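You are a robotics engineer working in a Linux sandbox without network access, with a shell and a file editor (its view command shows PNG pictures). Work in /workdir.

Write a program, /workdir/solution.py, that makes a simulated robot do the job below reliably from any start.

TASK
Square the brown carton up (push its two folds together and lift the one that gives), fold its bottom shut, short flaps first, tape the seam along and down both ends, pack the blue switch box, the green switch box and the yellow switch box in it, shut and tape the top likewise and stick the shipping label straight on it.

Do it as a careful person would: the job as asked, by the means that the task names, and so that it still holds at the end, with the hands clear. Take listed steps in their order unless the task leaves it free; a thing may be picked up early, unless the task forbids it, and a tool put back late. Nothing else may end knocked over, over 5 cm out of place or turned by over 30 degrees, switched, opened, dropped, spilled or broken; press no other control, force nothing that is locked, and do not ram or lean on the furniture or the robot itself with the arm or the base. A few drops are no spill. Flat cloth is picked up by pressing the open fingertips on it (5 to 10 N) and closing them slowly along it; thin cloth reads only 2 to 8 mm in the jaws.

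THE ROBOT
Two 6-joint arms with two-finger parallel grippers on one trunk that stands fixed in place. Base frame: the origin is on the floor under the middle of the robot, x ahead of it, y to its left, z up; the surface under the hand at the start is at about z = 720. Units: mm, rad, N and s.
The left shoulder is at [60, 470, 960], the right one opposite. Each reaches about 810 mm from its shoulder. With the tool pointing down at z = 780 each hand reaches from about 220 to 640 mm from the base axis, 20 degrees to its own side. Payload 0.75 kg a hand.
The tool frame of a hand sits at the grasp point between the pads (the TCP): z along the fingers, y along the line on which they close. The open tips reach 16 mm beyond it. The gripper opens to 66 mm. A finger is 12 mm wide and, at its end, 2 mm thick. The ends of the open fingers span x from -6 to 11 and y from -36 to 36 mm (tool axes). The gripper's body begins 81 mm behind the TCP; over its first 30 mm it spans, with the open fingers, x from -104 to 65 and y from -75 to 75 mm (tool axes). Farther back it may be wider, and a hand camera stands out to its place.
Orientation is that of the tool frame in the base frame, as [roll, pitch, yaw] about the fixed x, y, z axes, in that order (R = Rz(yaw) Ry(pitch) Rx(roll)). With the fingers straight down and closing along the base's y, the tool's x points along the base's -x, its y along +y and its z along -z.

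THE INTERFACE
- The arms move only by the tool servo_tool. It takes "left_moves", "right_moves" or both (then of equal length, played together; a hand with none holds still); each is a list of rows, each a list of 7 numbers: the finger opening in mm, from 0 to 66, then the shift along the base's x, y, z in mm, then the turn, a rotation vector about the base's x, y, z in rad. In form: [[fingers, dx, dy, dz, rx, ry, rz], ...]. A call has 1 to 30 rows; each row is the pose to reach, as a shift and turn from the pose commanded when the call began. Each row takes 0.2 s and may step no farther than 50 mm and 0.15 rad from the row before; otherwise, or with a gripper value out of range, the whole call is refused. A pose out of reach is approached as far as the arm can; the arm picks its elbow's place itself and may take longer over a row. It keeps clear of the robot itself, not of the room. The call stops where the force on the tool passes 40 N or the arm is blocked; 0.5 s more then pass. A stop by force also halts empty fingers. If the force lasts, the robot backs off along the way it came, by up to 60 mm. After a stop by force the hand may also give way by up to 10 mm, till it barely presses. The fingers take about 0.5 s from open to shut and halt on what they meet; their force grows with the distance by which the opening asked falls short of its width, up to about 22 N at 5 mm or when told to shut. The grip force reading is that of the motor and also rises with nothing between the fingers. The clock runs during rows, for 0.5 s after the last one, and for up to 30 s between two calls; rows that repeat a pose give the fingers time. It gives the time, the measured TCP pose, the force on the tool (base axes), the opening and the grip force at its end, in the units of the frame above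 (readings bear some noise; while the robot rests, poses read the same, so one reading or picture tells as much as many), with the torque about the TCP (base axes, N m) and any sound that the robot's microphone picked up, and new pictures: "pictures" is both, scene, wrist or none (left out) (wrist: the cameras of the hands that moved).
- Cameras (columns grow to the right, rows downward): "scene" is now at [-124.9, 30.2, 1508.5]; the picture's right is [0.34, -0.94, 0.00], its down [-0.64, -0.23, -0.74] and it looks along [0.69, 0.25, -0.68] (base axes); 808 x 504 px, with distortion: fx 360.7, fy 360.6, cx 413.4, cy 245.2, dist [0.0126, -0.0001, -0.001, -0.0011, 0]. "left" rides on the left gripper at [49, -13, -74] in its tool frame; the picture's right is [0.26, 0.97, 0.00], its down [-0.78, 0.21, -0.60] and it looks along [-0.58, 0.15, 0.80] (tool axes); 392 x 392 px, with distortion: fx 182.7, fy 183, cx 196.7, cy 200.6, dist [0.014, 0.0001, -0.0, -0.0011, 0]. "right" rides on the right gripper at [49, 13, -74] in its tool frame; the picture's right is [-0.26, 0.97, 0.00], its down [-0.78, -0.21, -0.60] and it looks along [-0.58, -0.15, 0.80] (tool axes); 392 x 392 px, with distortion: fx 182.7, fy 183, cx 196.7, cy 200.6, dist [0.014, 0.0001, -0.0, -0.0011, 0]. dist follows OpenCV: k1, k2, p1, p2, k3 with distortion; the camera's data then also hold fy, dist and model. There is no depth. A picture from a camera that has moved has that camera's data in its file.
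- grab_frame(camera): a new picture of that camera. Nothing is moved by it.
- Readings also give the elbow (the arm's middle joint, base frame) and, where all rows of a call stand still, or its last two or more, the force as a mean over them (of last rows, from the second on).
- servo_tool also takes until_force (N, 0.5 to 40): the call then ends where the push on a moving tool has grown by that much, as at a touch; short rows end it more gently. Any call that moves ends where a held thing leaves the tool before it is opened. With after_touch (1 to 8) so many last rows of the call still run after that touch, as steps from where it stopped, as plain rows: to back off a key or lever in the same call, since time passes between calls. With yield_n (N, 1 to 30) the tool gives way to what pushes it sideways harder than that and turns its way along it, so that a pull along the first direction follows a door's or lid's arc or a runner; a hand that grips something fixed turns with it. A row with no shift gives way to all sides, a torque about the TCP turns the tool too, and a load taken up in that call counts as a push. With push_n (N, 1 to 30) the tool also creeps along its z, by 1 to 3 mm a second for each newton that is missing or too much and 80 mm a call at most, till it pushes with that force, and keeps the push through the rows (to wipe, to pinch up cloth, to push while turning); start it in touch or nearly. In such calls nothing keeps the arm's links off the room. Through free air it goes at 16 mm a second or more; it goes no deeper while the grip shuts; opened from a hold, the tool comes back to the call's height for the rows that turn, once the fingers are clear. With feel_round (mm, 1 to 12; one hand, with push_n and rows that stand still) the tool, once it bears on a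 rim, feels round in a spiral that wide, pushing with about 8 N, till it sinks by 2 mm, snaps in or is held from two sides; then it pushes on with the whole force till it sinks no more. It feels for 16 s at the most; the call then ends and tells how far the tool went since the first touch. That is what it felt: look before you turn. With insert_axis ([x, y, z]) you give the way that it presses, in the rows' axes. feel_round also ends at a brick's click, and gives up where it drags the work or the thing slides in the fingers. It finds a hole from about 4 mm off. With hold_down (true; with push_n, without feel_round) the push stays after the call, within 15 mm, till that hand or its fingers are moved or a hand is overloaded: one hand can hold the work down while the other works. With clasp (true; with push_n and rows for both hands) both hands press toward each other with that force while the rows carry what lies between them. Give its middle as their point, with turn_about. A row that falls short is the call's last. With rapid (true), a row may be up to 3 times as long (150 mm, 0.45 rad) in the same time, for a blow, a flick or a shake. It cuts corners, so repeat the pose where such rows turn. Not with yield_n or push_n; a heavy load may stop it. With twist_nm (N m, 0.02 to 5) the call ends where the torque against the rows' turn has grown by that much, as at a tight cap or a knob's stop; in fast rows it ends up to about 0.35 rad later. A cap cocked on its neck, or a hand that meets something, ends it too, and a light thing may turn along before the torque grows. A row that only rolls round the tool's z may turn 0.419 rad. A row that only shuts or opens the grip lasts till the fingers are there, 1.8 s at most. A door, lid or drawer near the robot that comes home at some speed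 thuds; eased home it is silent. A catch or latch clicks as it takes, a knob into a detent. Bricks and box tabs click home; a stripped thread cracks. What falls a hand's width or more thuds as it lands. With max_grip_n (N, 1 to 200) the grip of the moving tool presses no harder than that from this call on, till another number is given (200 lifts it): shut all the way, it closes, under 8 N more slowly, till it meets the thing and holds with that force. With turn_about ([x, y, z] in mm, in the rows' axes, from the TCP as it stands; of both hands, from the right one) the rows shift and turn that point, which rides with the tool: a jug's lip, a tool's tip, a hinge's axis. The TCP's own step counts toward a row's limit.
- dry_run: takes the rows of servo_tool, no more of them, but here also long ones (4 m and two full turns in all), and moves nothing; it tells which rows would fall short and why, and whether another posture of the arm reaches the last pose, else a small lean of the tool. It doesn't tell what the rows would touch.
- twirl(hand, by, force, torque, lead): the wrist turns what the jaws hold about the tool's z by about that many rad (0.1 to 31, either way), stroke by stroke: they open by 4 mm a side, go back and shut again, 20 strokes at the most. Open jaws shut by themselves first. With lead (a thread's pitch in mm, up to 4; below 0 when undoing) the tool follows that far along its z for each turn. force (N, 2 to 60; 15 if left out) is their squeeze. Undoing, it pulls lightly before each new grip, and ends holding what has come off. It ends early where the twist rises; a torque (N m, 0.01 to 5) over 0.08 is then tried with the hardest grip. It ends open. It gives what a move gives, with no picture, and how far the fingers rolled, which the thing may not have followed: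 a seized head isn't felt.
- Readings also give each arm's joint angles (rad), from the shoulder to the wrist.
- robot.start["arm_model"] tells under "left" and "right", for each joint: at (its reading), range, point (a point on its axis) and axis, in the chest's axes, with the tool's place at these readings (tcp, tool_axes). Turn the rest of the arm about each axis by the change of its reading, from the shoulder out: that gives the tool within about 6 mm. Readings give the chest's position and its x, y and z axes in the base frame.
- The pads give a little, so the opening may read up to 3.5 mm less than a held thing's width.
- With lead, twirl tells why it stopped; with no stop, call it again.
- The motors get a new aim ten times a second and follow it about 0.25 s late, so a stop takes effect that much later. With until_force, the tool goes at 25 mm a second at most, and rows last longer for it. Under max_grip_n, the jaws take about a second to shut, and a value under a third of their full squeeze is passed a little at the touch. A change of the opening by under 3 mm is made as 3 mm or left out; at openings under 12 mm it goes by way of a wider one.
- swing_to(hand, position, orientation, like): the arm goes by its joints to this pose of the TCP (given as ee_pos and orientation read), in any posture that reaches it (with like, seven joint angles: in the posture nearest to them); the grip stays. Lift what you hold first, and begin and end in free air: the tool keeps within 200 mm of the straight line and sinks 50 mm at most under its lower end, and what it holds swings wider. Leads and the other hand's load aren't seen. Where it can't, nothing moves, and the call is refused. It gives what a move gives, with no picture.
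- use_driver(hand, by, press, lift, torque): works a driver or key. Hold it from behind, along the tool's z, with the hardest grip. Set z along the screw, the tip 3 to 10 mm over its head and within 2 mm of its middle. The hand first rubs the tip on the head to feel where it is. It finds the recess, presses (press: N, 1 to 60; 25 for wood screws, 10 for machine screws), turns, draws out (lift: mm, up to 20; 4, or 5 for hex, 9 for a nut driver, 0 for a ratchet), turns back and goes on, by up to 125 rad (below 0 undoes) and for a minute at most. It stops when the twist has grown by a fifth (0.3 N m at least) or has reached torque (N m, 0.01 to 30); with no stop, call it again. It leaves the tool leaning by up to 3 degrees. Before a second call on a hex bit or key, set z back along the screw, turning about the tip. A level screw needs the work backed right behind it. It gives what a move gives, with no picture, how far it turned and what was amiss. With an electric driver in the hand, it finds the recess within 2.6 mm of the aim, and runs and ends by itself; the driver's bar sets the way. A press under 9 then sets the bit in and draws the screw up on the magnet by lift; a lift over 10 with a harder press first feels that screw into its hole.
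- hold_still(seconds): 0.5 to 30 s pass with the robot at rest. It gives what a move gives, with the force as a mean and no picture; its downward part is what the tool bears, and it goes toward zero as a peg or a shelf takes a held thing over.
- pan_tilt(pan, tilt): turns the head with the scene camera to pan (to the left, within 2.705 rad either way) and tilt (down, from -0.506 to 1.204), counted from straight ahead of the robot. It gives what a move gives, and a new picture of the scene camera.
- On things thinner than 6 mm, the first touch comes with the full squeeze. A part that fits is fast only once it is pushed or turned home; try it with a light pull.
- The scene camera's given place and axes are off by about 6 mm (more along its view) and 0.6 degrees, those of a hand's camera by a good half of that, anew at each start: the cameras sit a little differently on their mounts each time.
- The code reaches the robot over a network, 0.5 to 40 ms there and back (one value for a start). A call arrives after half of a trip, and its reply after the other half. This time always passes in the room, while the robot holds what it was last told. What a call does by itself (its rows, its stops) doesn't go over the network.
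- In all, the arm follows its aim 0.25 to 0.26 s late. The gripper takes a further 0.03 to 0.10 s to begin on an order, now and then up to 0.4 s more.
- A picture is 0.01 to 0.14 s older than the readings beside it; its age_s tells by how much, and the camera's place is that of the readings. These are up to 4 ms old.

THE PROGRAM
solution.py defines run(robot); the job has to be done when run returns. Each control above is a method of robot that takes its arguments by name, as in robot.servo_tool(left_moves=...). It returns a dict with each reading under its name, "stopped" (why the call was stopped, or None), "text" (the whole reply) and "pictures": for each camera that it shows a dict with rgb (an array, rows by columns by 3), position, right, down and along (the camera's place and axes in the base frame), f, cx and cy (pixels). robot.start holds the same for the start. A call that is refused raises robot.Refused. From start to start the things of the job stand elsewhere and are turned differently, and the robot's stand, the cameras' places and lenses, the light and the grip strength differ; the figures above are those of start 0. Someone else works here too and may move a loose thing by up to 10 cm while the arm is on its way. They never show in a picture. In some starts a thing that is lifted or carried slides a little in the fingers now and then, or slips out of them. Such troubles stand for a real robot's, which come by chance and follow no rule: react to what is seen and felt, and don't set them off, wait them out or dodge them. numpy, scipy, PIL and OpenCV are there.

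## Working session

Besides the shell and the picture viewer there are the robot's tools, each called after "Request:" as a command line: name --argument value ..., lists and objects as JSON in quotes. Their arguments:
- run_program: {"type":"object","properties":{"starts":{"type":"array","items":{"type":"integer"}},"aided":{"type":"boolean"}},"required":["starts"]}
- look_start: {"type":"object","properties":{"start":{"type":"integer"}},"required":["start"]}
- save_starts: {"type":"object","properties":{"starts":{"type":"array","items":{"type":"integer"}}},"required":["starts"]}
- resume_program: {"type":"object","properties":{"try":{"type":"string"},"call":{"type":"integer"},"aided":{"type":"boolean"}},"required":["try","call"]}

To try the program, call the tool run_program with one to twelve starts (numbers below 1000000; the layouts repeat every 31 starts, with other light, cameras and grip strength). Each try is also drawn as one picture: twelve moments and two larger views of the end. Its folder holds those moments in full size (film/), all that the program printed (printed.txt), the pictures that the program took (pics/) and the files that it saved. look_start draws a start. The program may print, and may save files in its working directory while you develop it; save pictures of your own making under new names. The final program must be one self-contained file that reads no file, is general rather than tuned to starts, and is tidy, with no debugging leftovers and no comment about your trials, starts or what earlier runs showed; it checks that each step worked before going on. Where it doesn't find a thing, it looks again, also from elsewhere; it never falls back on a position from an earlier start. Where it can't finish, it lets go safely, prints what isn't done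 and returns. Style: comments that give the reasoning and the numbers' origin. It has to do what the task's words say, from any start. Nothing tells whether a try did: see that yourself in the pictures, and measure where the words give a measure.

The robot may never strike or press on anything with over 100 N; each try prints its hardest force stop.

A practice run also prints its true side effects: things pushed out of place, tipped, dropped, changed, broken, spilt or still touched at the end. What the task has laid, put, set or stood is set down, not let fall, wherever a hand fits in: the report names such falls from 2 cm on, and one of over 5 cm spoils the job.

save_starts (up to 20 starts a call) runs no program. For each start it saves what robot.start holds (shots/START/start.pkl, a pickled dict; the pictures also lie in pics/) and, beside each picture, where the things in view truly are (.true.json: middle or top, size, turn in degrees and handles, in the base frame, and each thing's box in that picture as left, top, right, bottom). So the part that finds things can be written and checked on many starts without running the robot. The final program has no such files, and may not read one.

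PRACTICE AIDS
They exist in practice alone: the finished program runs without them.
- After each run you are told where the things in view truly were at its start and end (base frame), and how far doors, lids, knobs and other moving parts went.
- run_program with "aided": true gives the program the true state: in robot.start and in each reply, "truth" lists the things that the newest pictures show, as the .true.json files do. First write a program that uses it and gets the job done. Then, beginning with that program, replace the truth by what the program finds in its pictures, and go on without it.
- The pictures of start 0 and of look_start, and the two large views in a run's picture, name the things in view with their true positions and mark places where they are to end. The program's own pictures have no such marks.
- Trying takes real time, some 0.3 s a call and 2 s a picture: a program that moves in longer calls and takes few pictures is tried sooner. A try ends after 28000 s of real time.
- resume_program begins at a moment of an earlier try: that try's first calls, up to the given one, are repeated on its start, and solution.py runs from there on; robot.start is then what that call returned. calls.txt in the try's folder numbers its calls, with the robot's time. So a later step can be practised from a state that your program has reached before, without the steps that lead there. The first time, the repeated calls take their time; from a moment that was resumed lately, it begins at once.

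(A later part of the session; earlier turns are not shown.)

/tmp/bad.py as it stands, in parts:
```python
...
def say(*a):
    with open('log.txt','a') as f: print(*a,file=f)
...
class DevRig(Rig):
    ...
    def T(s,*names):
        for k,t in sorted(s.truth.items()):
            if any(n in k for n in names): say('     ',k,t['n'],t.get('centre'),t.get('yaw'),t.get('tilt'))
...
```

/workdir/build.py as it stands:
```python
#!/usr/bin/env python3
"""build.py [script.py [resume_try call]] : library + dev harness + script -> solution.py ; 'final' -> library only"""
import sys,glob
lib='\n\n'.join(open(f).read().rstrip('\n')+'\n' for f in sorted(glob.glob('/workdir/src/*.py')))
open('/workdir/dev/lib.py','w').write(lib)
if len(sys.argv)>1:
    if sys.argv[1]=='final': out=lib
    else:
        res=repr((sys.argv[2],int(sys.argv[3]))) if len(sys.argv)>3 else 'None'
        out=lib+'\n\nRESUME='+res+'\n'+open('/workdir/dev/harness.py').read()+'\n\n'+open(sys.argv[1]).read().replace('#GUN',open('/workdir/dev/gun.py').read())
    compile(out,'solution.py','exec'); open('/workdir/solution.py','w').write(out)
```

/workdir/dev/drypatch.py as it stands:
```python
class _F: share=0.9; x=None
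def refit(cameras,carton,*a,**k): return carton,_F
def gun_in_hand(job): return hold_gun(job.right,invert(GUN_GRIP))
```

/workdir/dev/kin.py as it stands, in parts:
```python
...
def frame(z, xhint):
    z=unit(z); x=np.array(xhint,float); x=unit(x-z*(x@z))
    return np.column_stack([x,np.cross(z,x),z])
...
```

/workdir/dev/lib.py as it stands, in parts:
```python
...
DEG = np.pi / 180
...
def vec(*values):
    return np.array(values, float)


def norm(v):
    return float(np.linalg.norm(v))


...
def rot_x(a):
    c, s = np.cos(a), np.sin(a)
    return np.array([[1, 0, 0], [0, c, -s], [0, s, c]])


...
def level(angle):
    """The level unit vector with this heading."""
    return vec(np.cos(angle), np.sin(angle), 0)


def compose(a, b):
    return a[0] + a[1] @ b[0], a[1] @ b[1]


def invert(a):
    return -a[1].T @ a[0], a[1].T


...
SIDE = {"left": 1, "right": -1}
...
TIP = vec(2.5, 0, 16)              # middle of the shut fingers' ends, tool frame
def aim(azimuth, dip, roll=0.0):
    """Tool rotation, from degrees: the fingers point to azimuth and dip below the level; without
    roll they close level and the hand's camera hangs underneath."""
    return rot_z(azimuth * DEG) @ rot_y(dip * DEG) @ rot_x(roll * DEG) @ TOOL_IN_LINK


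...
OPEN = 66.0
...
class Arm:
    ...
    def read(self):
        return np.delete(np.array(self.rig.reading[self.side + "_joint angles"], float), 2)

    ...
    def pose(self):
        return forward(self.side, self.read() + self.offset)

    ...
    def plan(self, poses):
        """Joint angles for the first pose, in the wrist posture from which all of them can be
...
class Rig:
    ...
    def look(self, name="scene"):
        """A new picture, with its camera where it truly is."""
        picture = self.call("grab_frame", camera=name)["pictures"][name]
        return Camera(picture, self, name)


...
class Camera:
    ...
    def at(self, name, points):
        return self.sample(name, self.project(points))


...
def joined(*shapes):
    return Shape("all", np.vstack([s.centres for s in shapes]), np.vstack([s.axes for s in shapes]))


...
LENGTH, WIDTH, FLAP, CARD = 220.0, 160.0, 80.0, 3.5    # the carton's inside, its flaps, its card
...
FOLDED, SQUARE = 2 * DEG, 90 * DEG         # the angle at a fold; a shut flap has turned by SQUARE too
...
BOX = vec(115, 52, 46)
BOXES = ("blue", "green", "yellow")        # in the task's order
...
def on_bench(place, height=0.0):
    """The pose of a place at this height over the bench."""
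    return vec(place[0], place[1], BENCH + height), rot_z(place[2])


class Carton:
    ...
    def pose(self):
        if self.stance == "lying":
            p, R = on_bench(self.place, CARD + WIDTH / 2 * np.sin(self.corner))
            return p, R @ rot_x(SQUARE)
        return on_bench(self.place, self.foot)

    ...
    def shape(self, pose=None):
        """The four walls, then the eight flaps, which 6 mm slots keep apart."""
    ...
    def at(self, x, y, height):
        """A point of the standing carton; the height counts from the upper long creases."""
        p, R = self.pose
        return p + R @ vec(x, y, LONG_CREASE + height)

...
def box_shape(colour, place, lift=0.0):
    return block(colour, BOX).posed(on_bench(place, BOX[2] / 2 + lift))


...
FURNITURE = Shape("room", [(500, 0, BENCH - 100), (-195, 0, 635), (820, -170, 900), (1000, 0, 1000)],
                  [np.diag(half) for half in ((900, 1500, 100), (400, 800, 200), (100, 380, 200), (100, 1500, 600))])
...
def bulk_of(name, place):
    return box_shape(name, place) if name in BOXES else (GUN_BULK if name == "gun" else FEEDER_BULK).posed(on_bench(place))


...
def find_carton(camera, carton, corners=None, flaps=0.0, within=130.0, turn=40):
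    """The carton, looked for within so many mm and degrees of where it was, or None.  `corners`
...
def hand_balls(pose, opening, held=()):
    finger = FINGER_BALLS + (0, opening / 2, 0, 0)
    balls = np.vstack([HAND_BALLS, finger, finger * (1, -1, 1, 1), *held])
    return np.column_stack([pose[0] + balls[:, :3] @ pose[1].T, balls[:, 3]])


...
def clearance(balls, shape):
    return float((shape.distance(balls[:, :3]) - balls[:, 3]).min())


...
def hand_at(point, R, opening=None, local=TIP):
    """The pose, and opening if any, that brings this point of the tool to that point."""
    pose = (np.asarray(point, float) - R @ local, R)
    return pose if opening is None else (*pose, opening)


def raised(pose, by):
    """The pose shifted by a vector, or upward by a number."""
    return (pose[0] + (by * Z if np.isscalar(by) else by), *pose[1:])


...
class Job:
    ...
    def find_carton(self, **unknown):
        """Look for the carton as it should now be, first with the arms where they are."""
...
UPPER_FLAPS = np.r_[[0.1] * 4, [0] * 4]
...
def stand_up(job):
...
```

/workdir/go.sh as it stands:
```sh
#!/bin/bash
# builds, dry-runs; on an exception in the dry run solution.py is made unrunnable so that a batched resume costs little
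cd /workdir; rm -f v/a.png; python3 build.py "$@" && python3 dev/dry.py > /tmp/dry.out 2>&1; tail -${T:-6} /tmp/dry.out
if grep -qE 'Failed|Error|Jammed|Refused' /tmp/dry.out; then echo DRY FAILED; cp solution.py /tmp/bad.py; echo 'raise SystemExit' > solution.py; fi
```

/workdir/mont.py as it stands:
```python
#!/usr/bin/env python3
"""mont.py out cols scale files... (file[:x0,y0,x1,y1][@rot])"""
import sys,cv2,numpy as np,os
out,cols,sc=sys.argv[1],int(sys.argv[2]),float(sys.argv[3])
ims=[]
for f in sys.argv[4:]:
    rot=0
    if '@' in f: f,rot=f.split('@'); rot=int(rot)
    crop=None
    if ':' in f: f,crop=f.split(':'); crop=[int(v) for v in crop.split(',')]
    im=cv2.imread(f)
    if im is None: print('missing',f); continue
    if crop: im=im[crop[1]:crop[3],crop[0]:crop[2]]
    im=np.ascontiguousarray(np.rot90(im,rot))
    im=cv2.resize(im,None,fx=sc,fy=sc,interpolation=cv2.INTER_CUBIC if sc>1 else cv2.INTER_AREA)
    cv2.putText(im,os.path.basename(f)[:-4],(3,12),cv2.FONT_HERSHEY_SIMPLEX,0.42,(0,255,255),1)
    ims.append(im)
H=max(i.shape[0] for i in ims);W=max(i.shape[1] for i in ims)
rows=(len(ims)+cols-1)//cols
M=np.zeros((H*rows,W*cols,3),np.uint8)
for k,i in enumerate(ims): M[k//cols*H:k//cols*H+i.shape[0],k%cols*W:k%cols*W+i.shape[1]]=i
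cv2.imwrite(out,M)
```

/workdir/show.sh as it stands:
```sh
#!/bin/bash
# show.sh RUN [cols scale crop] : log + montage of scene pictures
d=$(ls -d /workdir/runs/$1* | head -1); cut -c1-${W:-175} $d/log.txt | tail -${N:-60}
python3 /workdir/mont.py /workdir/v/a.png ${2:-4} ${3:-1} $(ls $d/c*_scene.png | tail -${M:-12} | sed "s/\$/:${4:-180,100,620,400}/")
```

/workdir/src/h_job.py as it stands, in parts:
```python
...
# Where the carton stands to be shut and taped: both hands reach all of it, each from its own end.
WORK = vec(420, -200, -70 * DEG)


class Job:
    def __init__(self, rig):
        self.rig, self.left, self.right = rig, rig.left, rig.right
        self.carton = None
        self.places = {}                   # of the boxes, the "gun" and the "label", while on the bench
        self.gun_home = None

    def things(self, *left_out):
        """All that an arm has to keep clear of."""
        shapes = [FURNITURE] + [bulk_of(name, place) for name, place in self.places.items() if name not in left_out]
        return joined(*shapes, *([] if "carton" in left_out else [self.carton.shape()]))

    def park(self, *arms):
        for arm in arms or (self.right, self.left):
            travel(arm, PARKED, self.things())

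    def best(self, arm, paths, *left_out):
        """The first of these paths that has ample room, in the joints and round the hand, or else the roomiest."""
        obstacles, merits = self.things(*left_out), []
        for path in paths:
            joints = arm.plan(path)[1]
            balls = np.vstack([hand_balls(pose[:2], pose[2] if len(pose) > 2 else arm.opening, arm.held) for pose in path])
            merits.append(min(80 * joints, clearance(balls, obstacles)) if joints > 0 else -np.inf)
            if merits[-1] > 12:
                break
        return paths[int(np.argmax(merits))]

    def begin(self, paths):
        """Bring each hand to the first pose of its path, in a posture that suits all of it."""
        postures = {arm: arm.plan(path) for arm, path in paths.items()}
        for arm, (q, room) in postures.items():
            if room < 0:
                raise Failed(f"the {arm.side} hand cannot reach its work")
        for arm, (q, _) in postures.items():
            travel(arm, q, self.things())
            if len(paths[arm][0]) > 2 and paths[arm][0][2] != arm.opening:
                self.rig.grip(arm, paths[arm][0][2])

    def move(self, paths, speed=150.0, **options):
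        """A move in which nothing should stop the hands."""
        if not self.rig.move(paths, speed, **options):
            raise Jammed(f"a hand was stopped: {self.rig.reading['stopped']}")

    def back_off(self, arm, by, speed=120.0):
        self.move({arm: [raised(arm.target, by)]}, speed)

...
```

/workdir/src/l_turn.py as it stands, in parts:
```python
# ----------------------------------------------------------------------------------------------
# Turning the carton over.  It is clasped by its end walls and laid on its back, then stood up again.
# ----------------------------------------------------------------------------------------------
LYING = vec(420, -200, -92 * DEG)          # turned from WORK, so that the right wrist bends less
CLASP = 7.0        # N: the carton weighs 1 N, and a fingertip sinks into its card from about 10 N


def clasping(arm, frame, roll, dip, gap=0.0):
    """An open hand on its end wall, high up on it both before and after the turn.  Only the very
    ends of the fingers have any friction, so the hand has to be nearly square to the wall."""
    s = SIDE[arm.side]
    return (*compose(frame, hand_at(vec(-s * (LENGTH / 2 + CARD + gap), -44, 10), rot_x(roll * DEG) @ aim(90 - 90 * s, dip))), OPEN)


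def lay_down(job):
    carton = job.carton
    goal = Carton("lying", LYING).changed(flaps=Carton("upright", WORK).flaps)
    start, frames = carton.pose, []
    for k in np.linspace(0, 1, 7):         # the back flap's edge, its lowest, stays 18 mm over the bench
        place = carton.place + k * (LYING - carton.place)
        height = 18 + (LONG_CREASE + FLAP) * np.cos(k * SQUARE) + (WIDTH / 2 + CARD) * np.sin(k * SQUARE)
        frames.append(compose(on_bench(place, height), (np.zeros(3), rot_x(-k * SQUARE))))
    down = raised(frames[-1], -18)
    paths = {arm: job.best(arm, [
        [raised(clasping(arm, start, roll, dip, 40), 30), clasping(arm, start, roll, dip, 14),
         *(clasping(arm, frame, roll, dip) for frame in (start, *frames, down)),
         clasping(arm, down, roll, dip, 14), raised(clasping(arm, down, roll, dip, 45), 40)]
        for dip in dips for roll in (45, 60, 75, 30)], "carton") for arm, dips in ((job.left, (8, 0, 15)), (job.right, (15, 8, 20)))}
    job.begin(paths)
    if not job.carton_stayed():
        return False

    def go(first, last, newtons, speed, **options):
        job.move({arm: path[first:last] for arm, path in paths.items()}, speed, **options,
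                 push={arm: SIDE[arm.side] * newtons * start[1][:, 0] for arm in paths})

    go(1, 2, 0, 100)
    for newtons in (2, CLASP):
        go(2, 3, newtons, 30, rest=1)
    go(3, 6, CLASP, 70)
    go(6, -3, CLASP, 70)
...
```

Request:
resume_program --try "064_start1" --call 159 --aided true

```text
start 1: the program ran to its end; ended at 362 s after 44 calls; force stops 0; side effects: none; picture: runs/068_start1/film.png
truly, at the start (base frame, mm): blue switch box middle [446.0, 123.0, 743.0], turned 10.0 degrees; brown carton inside top [331.0, -77.0, 803.0], turned -87.0 degrees; green switch box middle [434.0, 207.0, 743.0], turned 2.0 degrees; yellow switch box middle [428.0, 296.0, 743.0], turned 9.0 degrees; shipping label middle [609.0, 221.0, 795.0], turned -105.0 degrees; brown carton left wall middle [373.0, -44.0, 728.0], turned to 2.0 degrees (shut 90.0, open 0.0); brown carton left bottom flap middle [286.0, -49.0, 728.0], turned to 0.0 degrees (shut 90.0, open 0.0); brown carton front bottom flap middle [284.0, -80.0, 722.0], turned to 0.0 degrees (shut 90.0, open 0.0); brown carton left top flap middle [461.0, -39.0, 728.0], turned to 0.0 degrees (shut 90.0, open 0.0); brown carton front top flap middle [466.0, -69.0, 722.0], turned to 0.0 degrees (shut 90.0, open 0.0); brown carton back wall middle [385.0, -234.0, 731.0], turned to 178.0 degrees (shut 90.0, open 0.0); brown carton back bottom flap middle [293.0, -239.0, 731.0], turned to 0.0 degrees (shut 90.0, open 0.0); brown carton back top flap middle [476.0, -229.0, 731.0], turned to 0.0 degrees (shut 90.0, open 0.0); label feeder middle [634.0, 214.0, 757.0], turned -105.0 degrees
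truly, at the end (base frame, mm): brown carton middle [486.0, -172.0, 772.0], turned -70.0 degrees; blue switch box middle [446.0, 123.0, 743.0], turned 10.0 degrees; green switch box middle [434.0, 207.0, 743.0], turned 2.0 degrees; yellow switch box middle [428.0, 296.0, 743.0], turned 9.0 degrees; shipping label middle [609.0, 221.0, 795.0], turned -105.0 degrees; brown carton right top flap middle [447.0, -305.0, 860.0], turned to -0.0 degrees (shut 90.0, open 0.0); red tape gun middle [444.0, -439.0, 749.0], turned -8.0 degrees; brown carton back top flap middle [332.0, -227.0, 864.0], turned to 1.0 degrees (shut 90.0, open 0.0); brown carton right wall middle [447.0, -305.0, 772.0], turned to 90.6 degrees (shut 90.0, open 0.0)
truly, parts that move: brown carton left wall turns from 90 (shut) to 0 (open) degrees: 2 at the start, 2 to 90.6 on the way, 90.6 at the end; brown carton left bottom flap turns from 90 (shut) to 0 (open) degrees: 0 at the start, 0 to 90 on the way, 89.8 at the end; brown carton front bottom flap turns from 90 (shut) to 0 (open) degrees: 0 at the start, 0 to 90.3 on the way, 90.1 at the end; brown carton left top flap turns from 90 (shut) to 0 (open) degrees: 0 at the start, 0 to 0 on the way, 0 at the end; brown carton front top flap turns from 90 (shut) to 0 (open) degrees: 0 at the start, -19.4 to 1.6 on the way, -4.1 at the end; brown carton back wall turns from 90 (shut) to 0 (open) degrees: 178 at the start, 89.4 to 178 on the way, 89.4 at the end; brown carton back bottom flap turns from 90 (shut) to 0 (open) degrees: 0 at the start, 0 to 90.3 on the way, 90.2 at the end; brown carton back top flap turns from 90 (shut) to 0 (open) degrees: 0 at the start, 0 to 3.4 on the way, 1 at the end
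```

```bash
cd /workdir; N=70 W=130 M=18 ./show.sh 068 6 0.7 320,60,600,330 | sed 's/ b [0-9?].* t / t /'
```

```text
   T#160 91 t ? ? ? -0 @ ? y-67 t90
     found inverted [ 424.9 -208.3  -66.6] corner 90 flaps [90. 90. 90. 90.] share 0.90
#162 lay_down.begin L 324 -84 887 e 0 1 -4 a0 F 0 3 2 w66 |  
#165 lay_down.begin R 445 -366 889 e -0 1 -2 a0 F -2 1 2 w66 |  
   T#166 91 t 0 0 ? -0 @ 419 -208 851 y-67 t90
#167 lay_down.go L 335 -109 858 e 1 -1 -3 a0 F -1 3 1 w66 | R 435 -341 859 e 0 2 -2 a0 F 1 -0 1 w66 |  
   T#168 91 t 0 0 ? -0 @ 419 -208 851 y-67 t90
#169 lay_down.go L 340 -122 862 e 1 -0 1 a0 F -4 10 3 w66 | R 433 -335 860 e 3 -5 -1 a1 F 4 -5 -3 w66 |  
   T#170 91 t 0 0 ? -0 @ 421 -210 851 y-67 t90
#171 lay_down.go L 340 -122 861 e 1 -0 -0 a0 F -6 12 2 w66 | R 432 -334 861 e 2 -4 -0 a1 F 7 -10 -3 w66 |  
   T#172 91 t 0 0 ? -0 @ 421 -210 852 y-67 t90
#173 lay_down.go L 365 -102 920 e 2 3 -4 a1 F -1 3 -3 w66 | R 419 -321 924 e -2 3 0 a0 F 3 -3 -2 w66 |  
   T#174 91 t 0 0 3 -0 @ 398 -206 850 y-73 t155
#175 lay_down.go L 439 -84 870 e 5 3 4 a1 F -5 7 2 w66 | R 423 -307 868 e -3 6 2 a1 F -2 -3 4 w66 |  
   T#176 91 t 0 0 1 -0 @ 392 -189 819 y-100 t168
#177 lay_down.go L 451 -76 856 e 17 11 8 a2 F -2 8 4 w66 | R 425 -306 857 e -1 8 9 a2 F -3 -4 12 w66 |  
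   T#178 91 t 0 0 1 -0 @ 396 -183 810 y-108 t176
#179 lay_down.go L 448 -77 852 e 13 10 4 a2 F -2 5 2 w66 | R 428 -313 852 e 2 1 4 a1 F -2 -3 4 w66 |  
   T#180 91 t 0 0 1 -0 @ 395 -187 808 y-106 t176
#181 lay_down.go L 434 -41 887 e -1 0 -0 a0 F 4 -3 -4 w66 | R 426 -358 887 e 2 0 -0 a0 F 0 0 -3 w66 |  
   T#182 91 t 0 0 1 -0 @ 392 -190 804 y-106 t180
   T#187 91 t 0 ? ? -0 @ ? y-106 t180
     found lying [ 397.  -191.2 -105.7] corner 90 flaps [0. 0. 0. 0.] share 0.97
   T#190 91 t 0 0 1 -0 @ 392 -190 804 y-106 t180
#191 stand_up R 310 -169 891 e -0 -2 -0 a0 F 0 3 -2 w66 |  
   T#192 91 t 0 0 1 -0 @ 392 -190 804 y-106 t180
#193 stand_up R 312 -167 917 e 2 -0 4 a1 F 1 0 0 w4 |  
   T#194 91 t -19 0 1 -0 @ 400 -190 808 y-106 t175
#196 stand_up R 497 -171 878 e -0 1 6 a1 F -6 -3 7 w2 |  
   T#197 91 t 2 0 1 -0 @ 411 -198 776 y-70 t87
#198 stand_up R 497 -172 872 e 0 -0 0 a0 F -3 -2 -0 w30 |  
   T#199 91 t -4 0 1 -0 @ 408 -200 772 y-70 t90
#200 nd_up.back_off R 499 -170 943 e 2 2 1 a0 F 1 1 -2 w30 |  
   T#201 91 t -4 0 1 -0 @ 408 -200 772 y-70 t90
   T#203 91 t ? ? 1 -0 @ ? y-70 t90
     found standing [ 415.  -200.7  -69.4] corner 89 flaps [-3.  0. -2.  2.] share 0.92
calls 203 sim 362 real 122 cpu 6
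```

View /workdir/v/a.png

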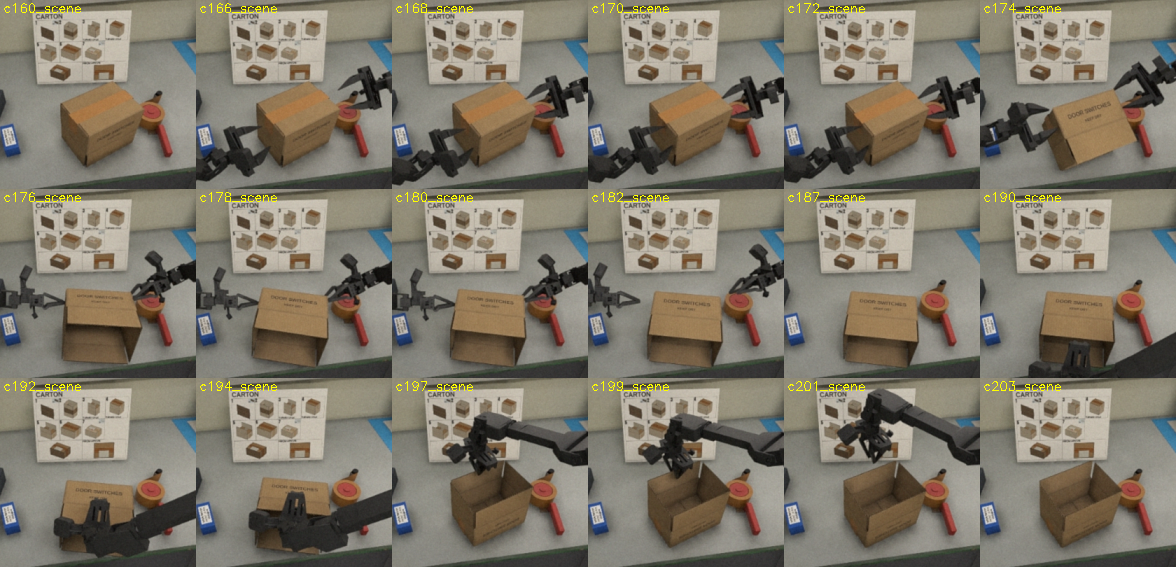

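```bash
cd /workdir; python3 - <<'E'
p='src/l_turn.py'; s=open(p).read()
a=s.index('    """An open hand on its end wall'); b=s.index('def lay_down')
s=s[:a]+'''    """A shut hand on its end wall, nearly square to it, since only the fingers' very ends have
    friction.  The spot is one from which the carton would hang back down, so it ends on its back
    whether it turns with the fingertips or swings between them."""
    s = SIDE[arm.side]
    return (*compose(frame, hand_at(vec(-s * (LENGTH / 2 + CARD + gap), -56, -3), rot_x(roll * DEG) @ aim(90 - 90 * s, dip))), 0.0)


'''+s[b:]
open(p,'w').write(s)
E
cat > dev/t6.py <<'E'
SPY=('go',)
def main(rig,job):
    job.find_carton(); lay_down(job); stand_up(job)
E
T=6 ./go.sh dev/t6.py 064_start1 159
```

```text
calls 192 sim 291 real 2 cpu 3
```

Request:
resume_program --try "064_start1" --call 159 --aided true

```text
start 1: the program ran to its end; ended at 361 s after 39 calls; force stops 0; side effects: none; picture: runs/069_start1/film.png
truly, at the start (base frame, mm): blue switch box middle [446.0, 123.0, 743.0], turned 10.0 degrees; brown carton inside top [331.0, -77.0, 803.0], turned -87.0 degrees; green switch box middle [434.0, 207.0, 743.0], turned 2.0 degrees; yellow switch box middle [428.0, 296.0, 743.0], turned 9.0 degrees; shipping label middle [609.0, 221.0, 795.0], turned -105.0 degrees; brown carton left wall middle [373.0, -44.0, 728.0], turned to 2.0 degrees (shut 90.0, open 0.0); brown carton left bottom flap middle [286.0, -49.0, 728.0], turned to 0.0 degrees (shut 90.0, open 0.0); brown carton front bottom flap middle [284.0, -80.0, 722.0], turned to 0.0 degrees (shut 90.0, open 0.0); brown carton left top flap middle [461.0, -39.0, 728.0], turned to 0.0 degrees (shut 90.0, open 0.0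); brown carton front top flap middle [466.0, -69.0, 722.0], turned to 0.0 degrees (shut 90.0, open 0.0); brown carton back wall middle [385.0, -234.0, 731.0], turned to 178.0 degrees (shut 90.0, open 0.0); brown carton back bottom flap middle [293.0, -239.0, 731.0], turned to 0.0 degrees (shut 90.0, open 0.0); brown carton back top flap middle [476.0, -229.0, 731.0], turned to 0.0 degrees (shut 90.0, open 0.0); label feeder middle [634.0, 214.0, 757.0], turned -105.0 degrees
truly, at the end (base frame, mm): brown carton middle [487.0, -172.0, 772.0], turned -70.0 degrees; blue switch box middle [446.0, 123.0, 743.0], turned 10.0 degrees; green switch box middle [434.0, 207.0, 743.0], turned 2.0 degrees; yellow switch box middle [428.0, 296.0, 743.0], turned 9.0 degrees; shipping label middle [609.0, 221.0, 795.0], turned -105.0 degrees; brown carton right top flap middle [448.0, -304.0, 860.0], turned to -0.0 degrees (shut 90.0, open 0.0); red tape gun middle [444.0, -439.0, 749.0], turned -8.0 degrees; brown carton back top flap middle [333.0, -225.0, 864.0], turned to 1.0 degrees (shut 90.0, open 0.0); brown carton right wall middle [447.0, -304.0, 772.0], turned to 90.6 degrees (shut 90.0, open 0.0)
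truly, parts that move: brown carton left wall turns from 90 (shut) to 0 (open) degrees: 2 at the start, 2 to 90.6 on the way, 90.6 at the end; brown carton left bottom flap turns from 90 (shut) to 0 (open) degrees: 0 at the start, 0 to 90 on the way, 89.9 at the end; brown carton front bottom flap turns from 90 (shut) to 0 (open) degrees: 0 at the start, 0 to 90.3 on the way, 90.2 at the end; brown carton left top flap turns from 90 (shut) to 0 (open) degrees: 0 at the start, 0 to 0 on the way, 0 at the end; brown carton front top flap turns from 90 (shut) to 0 (open) degrees: 0 at the start, -22.5 to 0.2 on the way, -5.5 at the end; brown carton back wall turns from 90 (shut) to 0 (open) degrees: 178 at the start, 89.4 to 178 on the way, 89.4 at the end; brown carton back bottom flap turns from 90 (shut) to 0 (open) degrees: 0 at the start, 0 to 90.3 on the way, 90.2 at the end; brown carton back top flap turns from 90 (shut) to 0 (open) degrees: 0 at the start, 0 to 1.1 on the way, 1 at the end
```

```bash
cd /workdir; cut -c1-130 runs/069_start1/log.txt | sed 's/ b [0-9?].* t / t /'
```

```text
   T#160 91 t ? ? ? -0 @ ? y-67 t90
     found inverted [ 424.9 -208.3  -66.6] corner 90 flaps [90. 90. 90. 90.] share 0.90
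#164 lay_down.begin R 436 -374 876 e 1 -3 -2 a0 F -1 -0 2 w0 |  
   T#165 91 t 0 0 ? -0 @ 419 -208 851 y-67 t90
#166 lay_down.go L 322 -113 847 e -1 1 -1 a0 F -1 2 2 w0 | R 424 -350 846 e -0 -2 -2 a0 F 1 -0 1 w0 |  
   T#167 91 t 0 0 ? -0 @ 419 -208 851 y-67 t90
#168 lay_down.go L 328 -125 848 e -1 1 -0 a0 F -4 8 4 w0 | R 421 -338 848 e 2 -4 1 a0 F 4 -4 -2 w0 |  
   T#169 91 t 0 0 ? -0 @ 420 -209 851 y-67 t90
#170 lay_down.go L 328 -126 848 e -1 1 -0 a0 F -5 11 2 w0 | R 421 -339 848 e 2 -4 0 a1 F 6 -8 -3 w0 |  
   T#171 91 t 0 0 ? -0 @ 420 -209 852 y-67 t90
#172 lay_down.go L 352 -105 916 e 6 3 -3 a1 F -2 7 -4 w0 | R 404 -332 915 e 0 -4 -4 a1 F 3 -7 -2 w0 |  
   T#173 91 t 0 0 1 -0 @ 398 -208 863 y-78 t151
#174 lay_down.go L 432 -81 878 e 11 6 1 a1 F -3 8 3 w0 | R 410 -310 879 e -3 3 2 a1 F -2 -4 3 w0 |  
   T#175 91 t 0 0 1 -0 @ 402 -188 820 y-98 t163
#176 lay_down.go L 434 -80 865 e 12 6 5 a1 F -4 8 3 w0 | R 411 -310 863 e -2 3 3 a1 F -1 -5 4 w0 |  
   T#177 91 t 0 0 1 -0 @ 403 -190 813 y-99 t167
#178 lay_down.go L 433 -80 863 e 11 6 4 a1 F -2 4 3 w0 | R 412 -310 860 e -1 3 1 a1 F -3 -2 1 w0 |  
   T#179 91 t 0 0 1 -0 @ 403 -191 812 y-99 t168
#180 lay_down.go L 423 -40 900 e -0 1 1 a0 F 4 -4 -4 w0 | R 411 -359 900 e -0 -0 0 a0 F 0 -1 -2 w0 |  
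   T#181 91 t 0 0 1 -0 @ 390 -190 804 y-104 t180
   T#186 91 t 0 ? ? -0 @ ? y-104 t180
     found lying [ 394.2 -191.2 -103.7] corner 90 flaps [0. 0. 0. 0.] share 0.97
#189 stand_up.begin R 210 -148 892 e 0 -2 1 a0 F -1 1 1 w66 |  
   T#190 91 t 0 0 1 -0 @ 390 -190 804 y-104 t180
#191 stand_up R 306 -170 892 e -1 -1 1 a0 F 0 3 -2 w66 |  
#192 stand_up R 309 -170 916 e 2 -0 3 a0 F 1 1 -2 w4 |  
#194 stand_up R 497 -171 878 e 0 1 6 a0 F -5 -2 5 w2 |  
#195 stand_up R 497 -172 874 e 0 -0 2 a0 F -4 -2 0 w30 |  
#196 nd_up.back_off R 500 -171 945 e 3 1 3 a0 F 0 0 -2 w30 |  
   T#198 91 t ? ? 1 -0 @ ? y-70 t90
     found standing [ 416.6 -199.8  -69.8] corner 89 flaps [-3.  0. -4.  2.] share 0.92
calls 198 sim 361 real 109 cpu 4
```

```bash
cd /workdir; python3 - <<'E'
p='src/l_turn.py'; s=open(p).read()
s=s.replace('-56, -3)','-56, -12)').replace('vec(420, -200, -92 * DEG)','vec(430, -200, -90 * DEG)').replace('for roll in (45, 60, 75, 30)]','for roll in (45, 30, 60, 15, 75)]')
open(p,'w').write(s)
p='src/h_job.py'; s=open(p).read()
a=s.index('    def best('); b=s.index('    def begin(')
s=s[:a]+'''    def merit(self, arm, path, obstacles):
        """The room round the hand on this path, in mm, or that left in the joints if it is scarcer."""
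        joints = arm.plan(path)[1]
        if joints <= 0:
            return -np.inf
        balls = np.vstack([hand_balls(pose[:2], pose[2] if len(pose) > 2 else arm.opening, arm.held) for pose in path])
        return min(80 * joints, clearance(balls, obstacles))

    def best(self, arm, paths, *left_out):
        """The first of these paths that has ample room, or else the roomiest."""
        obstacles, merits = self.things(*left_out), []
        for path in paths:
            merits.append(self.merit(arm, path, obstacles))
            if merits[-1] > AMPLE:
                break
        return paths[int(np.argmax(merits))]

'''+s[b:]
s=s.replace("class Job:","AMPLE = 10.0       # mm of room that count as enough on a straight move\n\n\nclass Job:").replace("-70 * DEG)\n\n\nAMPLE","-70 * DEG)\nAMPLE")
open(p,'w').write(s)
open('src/m_pack.py','w').write('''# ----------------------------------------------------------------------------------------------
# The switch boxes.  A box's frame lies under its middle, x along it; a grip is the hand in that frame.
# ----------------------------------------------------------------------------------------------
BOX_MASS = 0.2
FLOOR = 2 * CARD + 0.5             # of the carton, over the bench


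def box_grip(dip, ahead=0.0):
    return hand_at(vec(ahead, 0, BOX[2] - 19), aim(0, dip))


# Only at this slant does the hand fit between the long flaps: its camera then ends 110 mm before
# the fingertips and its mount 35 mm beyond them, so the box is held that far beyond its middle.
PACKING_GRIP = box_grip(60, 30)
PLAIN_GRIPS = [box_grip(dip) for dip in (80, 65, 50)]


def reaching(place, grip, opening=OPEN):
    """The hand's way down onto a box at this place."""
    grasp = compose(on_bench(place), grip)
    return [(*raised(grasp, height), opening) for height in (110, 35, 0)]


def way_to_box(job, arm, colour, place, grips):
    """The best way down to a box that stands there: its merit, the grip, and the place end for end as it suits."""
    obstacles = job.things(colour)
    options = [(min(job.merit(arm, reaching(spot, grip), obstacles), AMPLE), grip, spot)
               for grip in grips for spot in (place, place + np.pi * Z)]
    return max(options, key=lambda option: option[0])


def hold_box(arm, grip):
    p, R = invert(grip)
    arm.load = (BOX_MASS, p + R @ (BOX[2] / 2 * Z))
    arm.held = [(*(p + R @ vec(x, 0, BOX[2] / 2)), 38) for x in (-38, 0, 38)]


def take_box(job, arm, colour, grips):
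    """Lift the box; the grip that it is held by, or None."""
    _, grip, place = way_to_box(job, arm, colour, job.places[colour], grips)
    job.begin({arm: reaching(place, grip)})
    cameras = [job.rig.look(), job.rig.look(arm.side)]
    fit = Fit(lambda x: [(camera, box_shape(colour, x)) for camera in cameras], place, (6, 6, 0.08), (12, 8, 5, 3), spacing=5)
    say('   box',colour,place/(1,1,DEG),fit.x/(1,1,DEG),round(fit.share,2))
    path = reaching(fit.x, grip)
    job.move({arm: path[1:2]})
    job.move({arm: path[2:]}, 50)
    job.rig.grip(arm, 0, rest=2)
    del job.places[colour]
    hold_box(arm, grip)
    job.back_off(arm, 100, 100)
    return grip


def let_go(job, arm, opening=OPEN):
    arm.point, arm.load, arm.held = TIP, None, ()
    job.rig.grip(arm, opening, rest=1)


def set_box_down(job, arm, colour, place, grip):
    path = reaching(place, grip, 0.0)
    job.begin({arm: path})
    job.move({arm: [raised(path[2], 15)]})
    job.move({arm: path[2:]}, 30, push={arm: -2 * Z}, rest=1)
    let_go(job, arm)
    job.places[colour] = place
    job.back_off(arm, 90)


def relay(job, colour):
    """The left hand puts the box where the right one can take it."""
    _, grip, _ = way_to_box(job, job.left, colour, job.places[colour], PLAIN_GRIPS)
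    others, best = job.things(colour), (-np.inf, None)
    spots = [vec(x, y, angle * DEG) for x in range(290, 480, 30) for y in range(-40, 140, 30) for angle in (15, 40, -10, 65)]
    for spot in sorted(spots, key=lambda s: norm((s - (340, 30, 0.4)) * (1, 1, 60))):
        room = clearance(np.array([(*on_bench(spot, 23)[0] + x * level(spot[2]), 38) for x in (-38, 0, 38)]), joined(*job.shapes(colour)))
        if room > max(best[0], 0):
            merit, _, place = way_to_box(job, job.left, colour, spot, [grip])
            best = max(best, (min(room, merit, way_to_box(job, job.right, colour, spot, [PACKING_GRIP])[0]), place), key=lambda b: b[0])
        if best[0] >= AMPLE:
            break
    take_box(job, job.left, colour, [grip])
    set_box_down(job, job.left, colour, best[1], grip)
    job.park(job.left)


def in_carton(carton, x, y):
    """The place of a box that lies across the carton."""
    return vec(*carton.at(x, y, 0)[:2], carton.place[2] + SQUARE)


def put_in(job, side):
    """The gripper is too wide to carry a box to an end of the carton, so it is set down 27 mm off
    the middle and pushed on with the back of a finger."""
    arm, carton = job.right, job.carton

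    def carrying(y, height, opening=0.0):
        return (*compose(on_bench(in_carton(carton, 27 * side, y), FLOOR + height), PACKING_GRIP), opening)

    def pushing(x, height, opening):
        return (*compose(on_bench(in_carton(carton, x * side, 12), FLOOR + height + 7), box_grip(68, 17)), opening)

    job.begin({arm: [carrying(2, 225), carrying(12, 0)]})
    job.rig.look("right")
    job.move({arm: [carrying(2, 160), carrying(12, 110), carrying(12, 12)]}, 100)
    job.move({arm: [carrying(12, -2)]}, 30, push={arm: -2 * Z}, rest=1)
    let_go(job, arm, 64.0)
    job.move({arm: [carrying(12, 38, 64.0)]}, 80)
    if side:
        job.move({arm: [pushing(-24, 32, 0.0), pushing(-24, 0, 0.0)]}, 60)
        job.move({arm: [pushing(x, 0, opening) for x, opening in ((-14, 12), (-6, 24), (0, 36), (6, 46), (12, 56), (20, 66))]}, 40, rest=1)
        job.move({arm: [pushing(10, 30, 66.0)]}, 80)
    job.move({arm: [raised(arm.target, 130), raised(arm.target, 170)]})
    job.rig.look("right")


def pack(job):
    for colour, side in zip(BOXES, (-1, 1, 0)):
        if way_to_box(job, job.right, colour, job.places[colour], [PACKING_GRIP])[0] < 3:
            relay(job, colour)
        job.look_round()
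        job.find_carton(flaps=UPPER_FLAPS, within=40.0, turn=8)
        take_box(job, job.right, colour, [PACKING_GRIP])
        put_in(job, side)
        job.park()
''')
p='src/h_job.py'; s=open(p).read()
s=s.replace('''    def things(self, *left_out):
        """All that an arm has to keep clear of."""
        shapes = [FURNITURE] + [bulk_of(name, place) for name, place in self.places.items() if name not in left_out]
        return joined(*shapes, *([] if "carton" in left_out else [self.carton.shape()]))
''','''    def shapes(self, *left_out):
        """The loose things."""
        shapes = [bulk_of(name, place) for name, place in self.places.items() if name not in left_out]
        return shapes + ([] if "carton" in left_out else [self.carton.shape()])

    def things(self, *left_out):
        """All that an arm has to keep clear of."""
        return joined(FURNITURE, *self.shapes(*left_out))
''')
open(p,'w').write(s)
E
cat > dev/t8.py <<'E'
SPY=('put_in',)
def main(rig,job):
    pack(job); rig.look(); rig.T('blue','green','yellow')
E
cat >> dev/drypatch.py <<'E'
_Fit=Fit
class Fit:
    def __init__(s,scene,start,*a,**k): s.x=np.array(start,float); s.share=.9; s.misses=np.zeros(9); s.expected=9
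def look_round(s): s.park()
Job.look_round=look_round
E
T=12 ./go.sh dev/t8.py 069_start1 198; grep -c . /tmp/dry/log.txt; grep 'take_box\|set_box' /tmp/dry/log.txt | cut -c1-60
```

```text
   box blue [450.9 123.2   9.7] [450.9 123.2   9.7] 0.9
   box blue [350.  20.  15.] [350.  20.  15.] 0.9
   box green [438.3 209.8   3.5] [438.3 209.8   3.5] 0.9
   box green [350.  20.  15.] [350.  20.  15.] 0.9
   box yellow [430.9 299.5  10.4] [430.9 299.5  10.4] 0.9
   box yellow [350.  20.  15.] [350.  20.  15.] 0.9
      blue 321 [446.0, 123.0, 743.0] 10.0 0
      green 321 [434.0, 207.0, 743.0] 2.0 0
      yellow 321 [428.0, 296.0, 743.0] 9.0 0
calls 321 sim 361 real 4 cpu 5
109
#200 take_box.begin L 451 123 857 e 0 0 0 a0 F 1 0 0 w66 |  
#203 relay.take_box L 451 123 782 e 0 0 0 a0 F 1 0 0 w66 |  
#204 relay.take_box L 451 123 747 e 0 0 0 a0 F 1 0 0 w66 |  
#205 relay.take_box L 451 123 747 e 0 0 0 a0 F 1 0 0 w0 |  
#208 y.set_box_down L 350 20 762 e 0 0 0 a0 F 1 0 0 w0 |  
#209 y.set_box_down L 350 20 747 e 0 0 0 a0 F 1 0 0 w0 |  
#215 take_box.begin R 379 28 857 e 0 0 0 a0 F 2 -1 2 w66 |  
#218 pack.take_box R 379 28 782 e 0 0 0 a0 F 2 -1 2 w66 |  
#219 pack.take_box R 379 28 747 e 0 0 0 a0 F 2 -1 2 w66 |  
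#220 pack.take_box R 379 28 747 e 0 0 0 a0 F 2 -1 2 w0 |  
#246 relay.take_box L 438 210 782 e 0 0 0 a0 F 1 0 0 w66 |  
#247 relay.take_box L 438 210 747 e 0 0 0 a0 F 1 0 0 w66 |  
#248 relay.take_box L 438 210 747 e 0 0 0 a0 F 1 0 0 w0 |  
#251 y.set_box_down L 350 20 762 e 0 0 0 a0 F 1 0 0 w0 |  
#252 y.set_box_down L 350 20 747 e 0 0 0 a0 F 1 0 0 w0 |  
#260 pack.take_box R 379 28 782 e 0 0 0 a0 F 2 -1 2 w66 |  
#261 pack.take_box R 379 28 747 e 0 0 0 a0 F 2 -1 2 w66 |  
#262 pack.take_box R 379 28 747 e 0 0 0 a0 F 2 -1 2 w0 |  
#288 relay.take_box L 431 299 782 e 0 0 0 a0 F 1 0 0 w66 |  
#289 relay.take_box L 431 299 747 e 0 0 0 a0 F 1 0 0 w66 |  
#290 relay.take_box L 431 299 747 e 0 0 0 a0 F 1 0 0 w0 |  
#293 y.set_box_down L 350 20 762 e 0 0 0 a0 F 1 0 0 w0 |  
#294 y.set_box_down L 350 20 747 e 0 0 0 a0 F 1 0 0 w0 |  
#302 pack.take_box R 379 28 782 e 0 0 0 a0 F 2 -1 2 w66 |  
#303 pack.take_box R 379 28 747 e 0 0 0 a0 F 2 -1 2 w66 |  
#304 pack.take_box R 379 28 747 e 0 0 0 a0 F 2 -1 2 w0 |  
```

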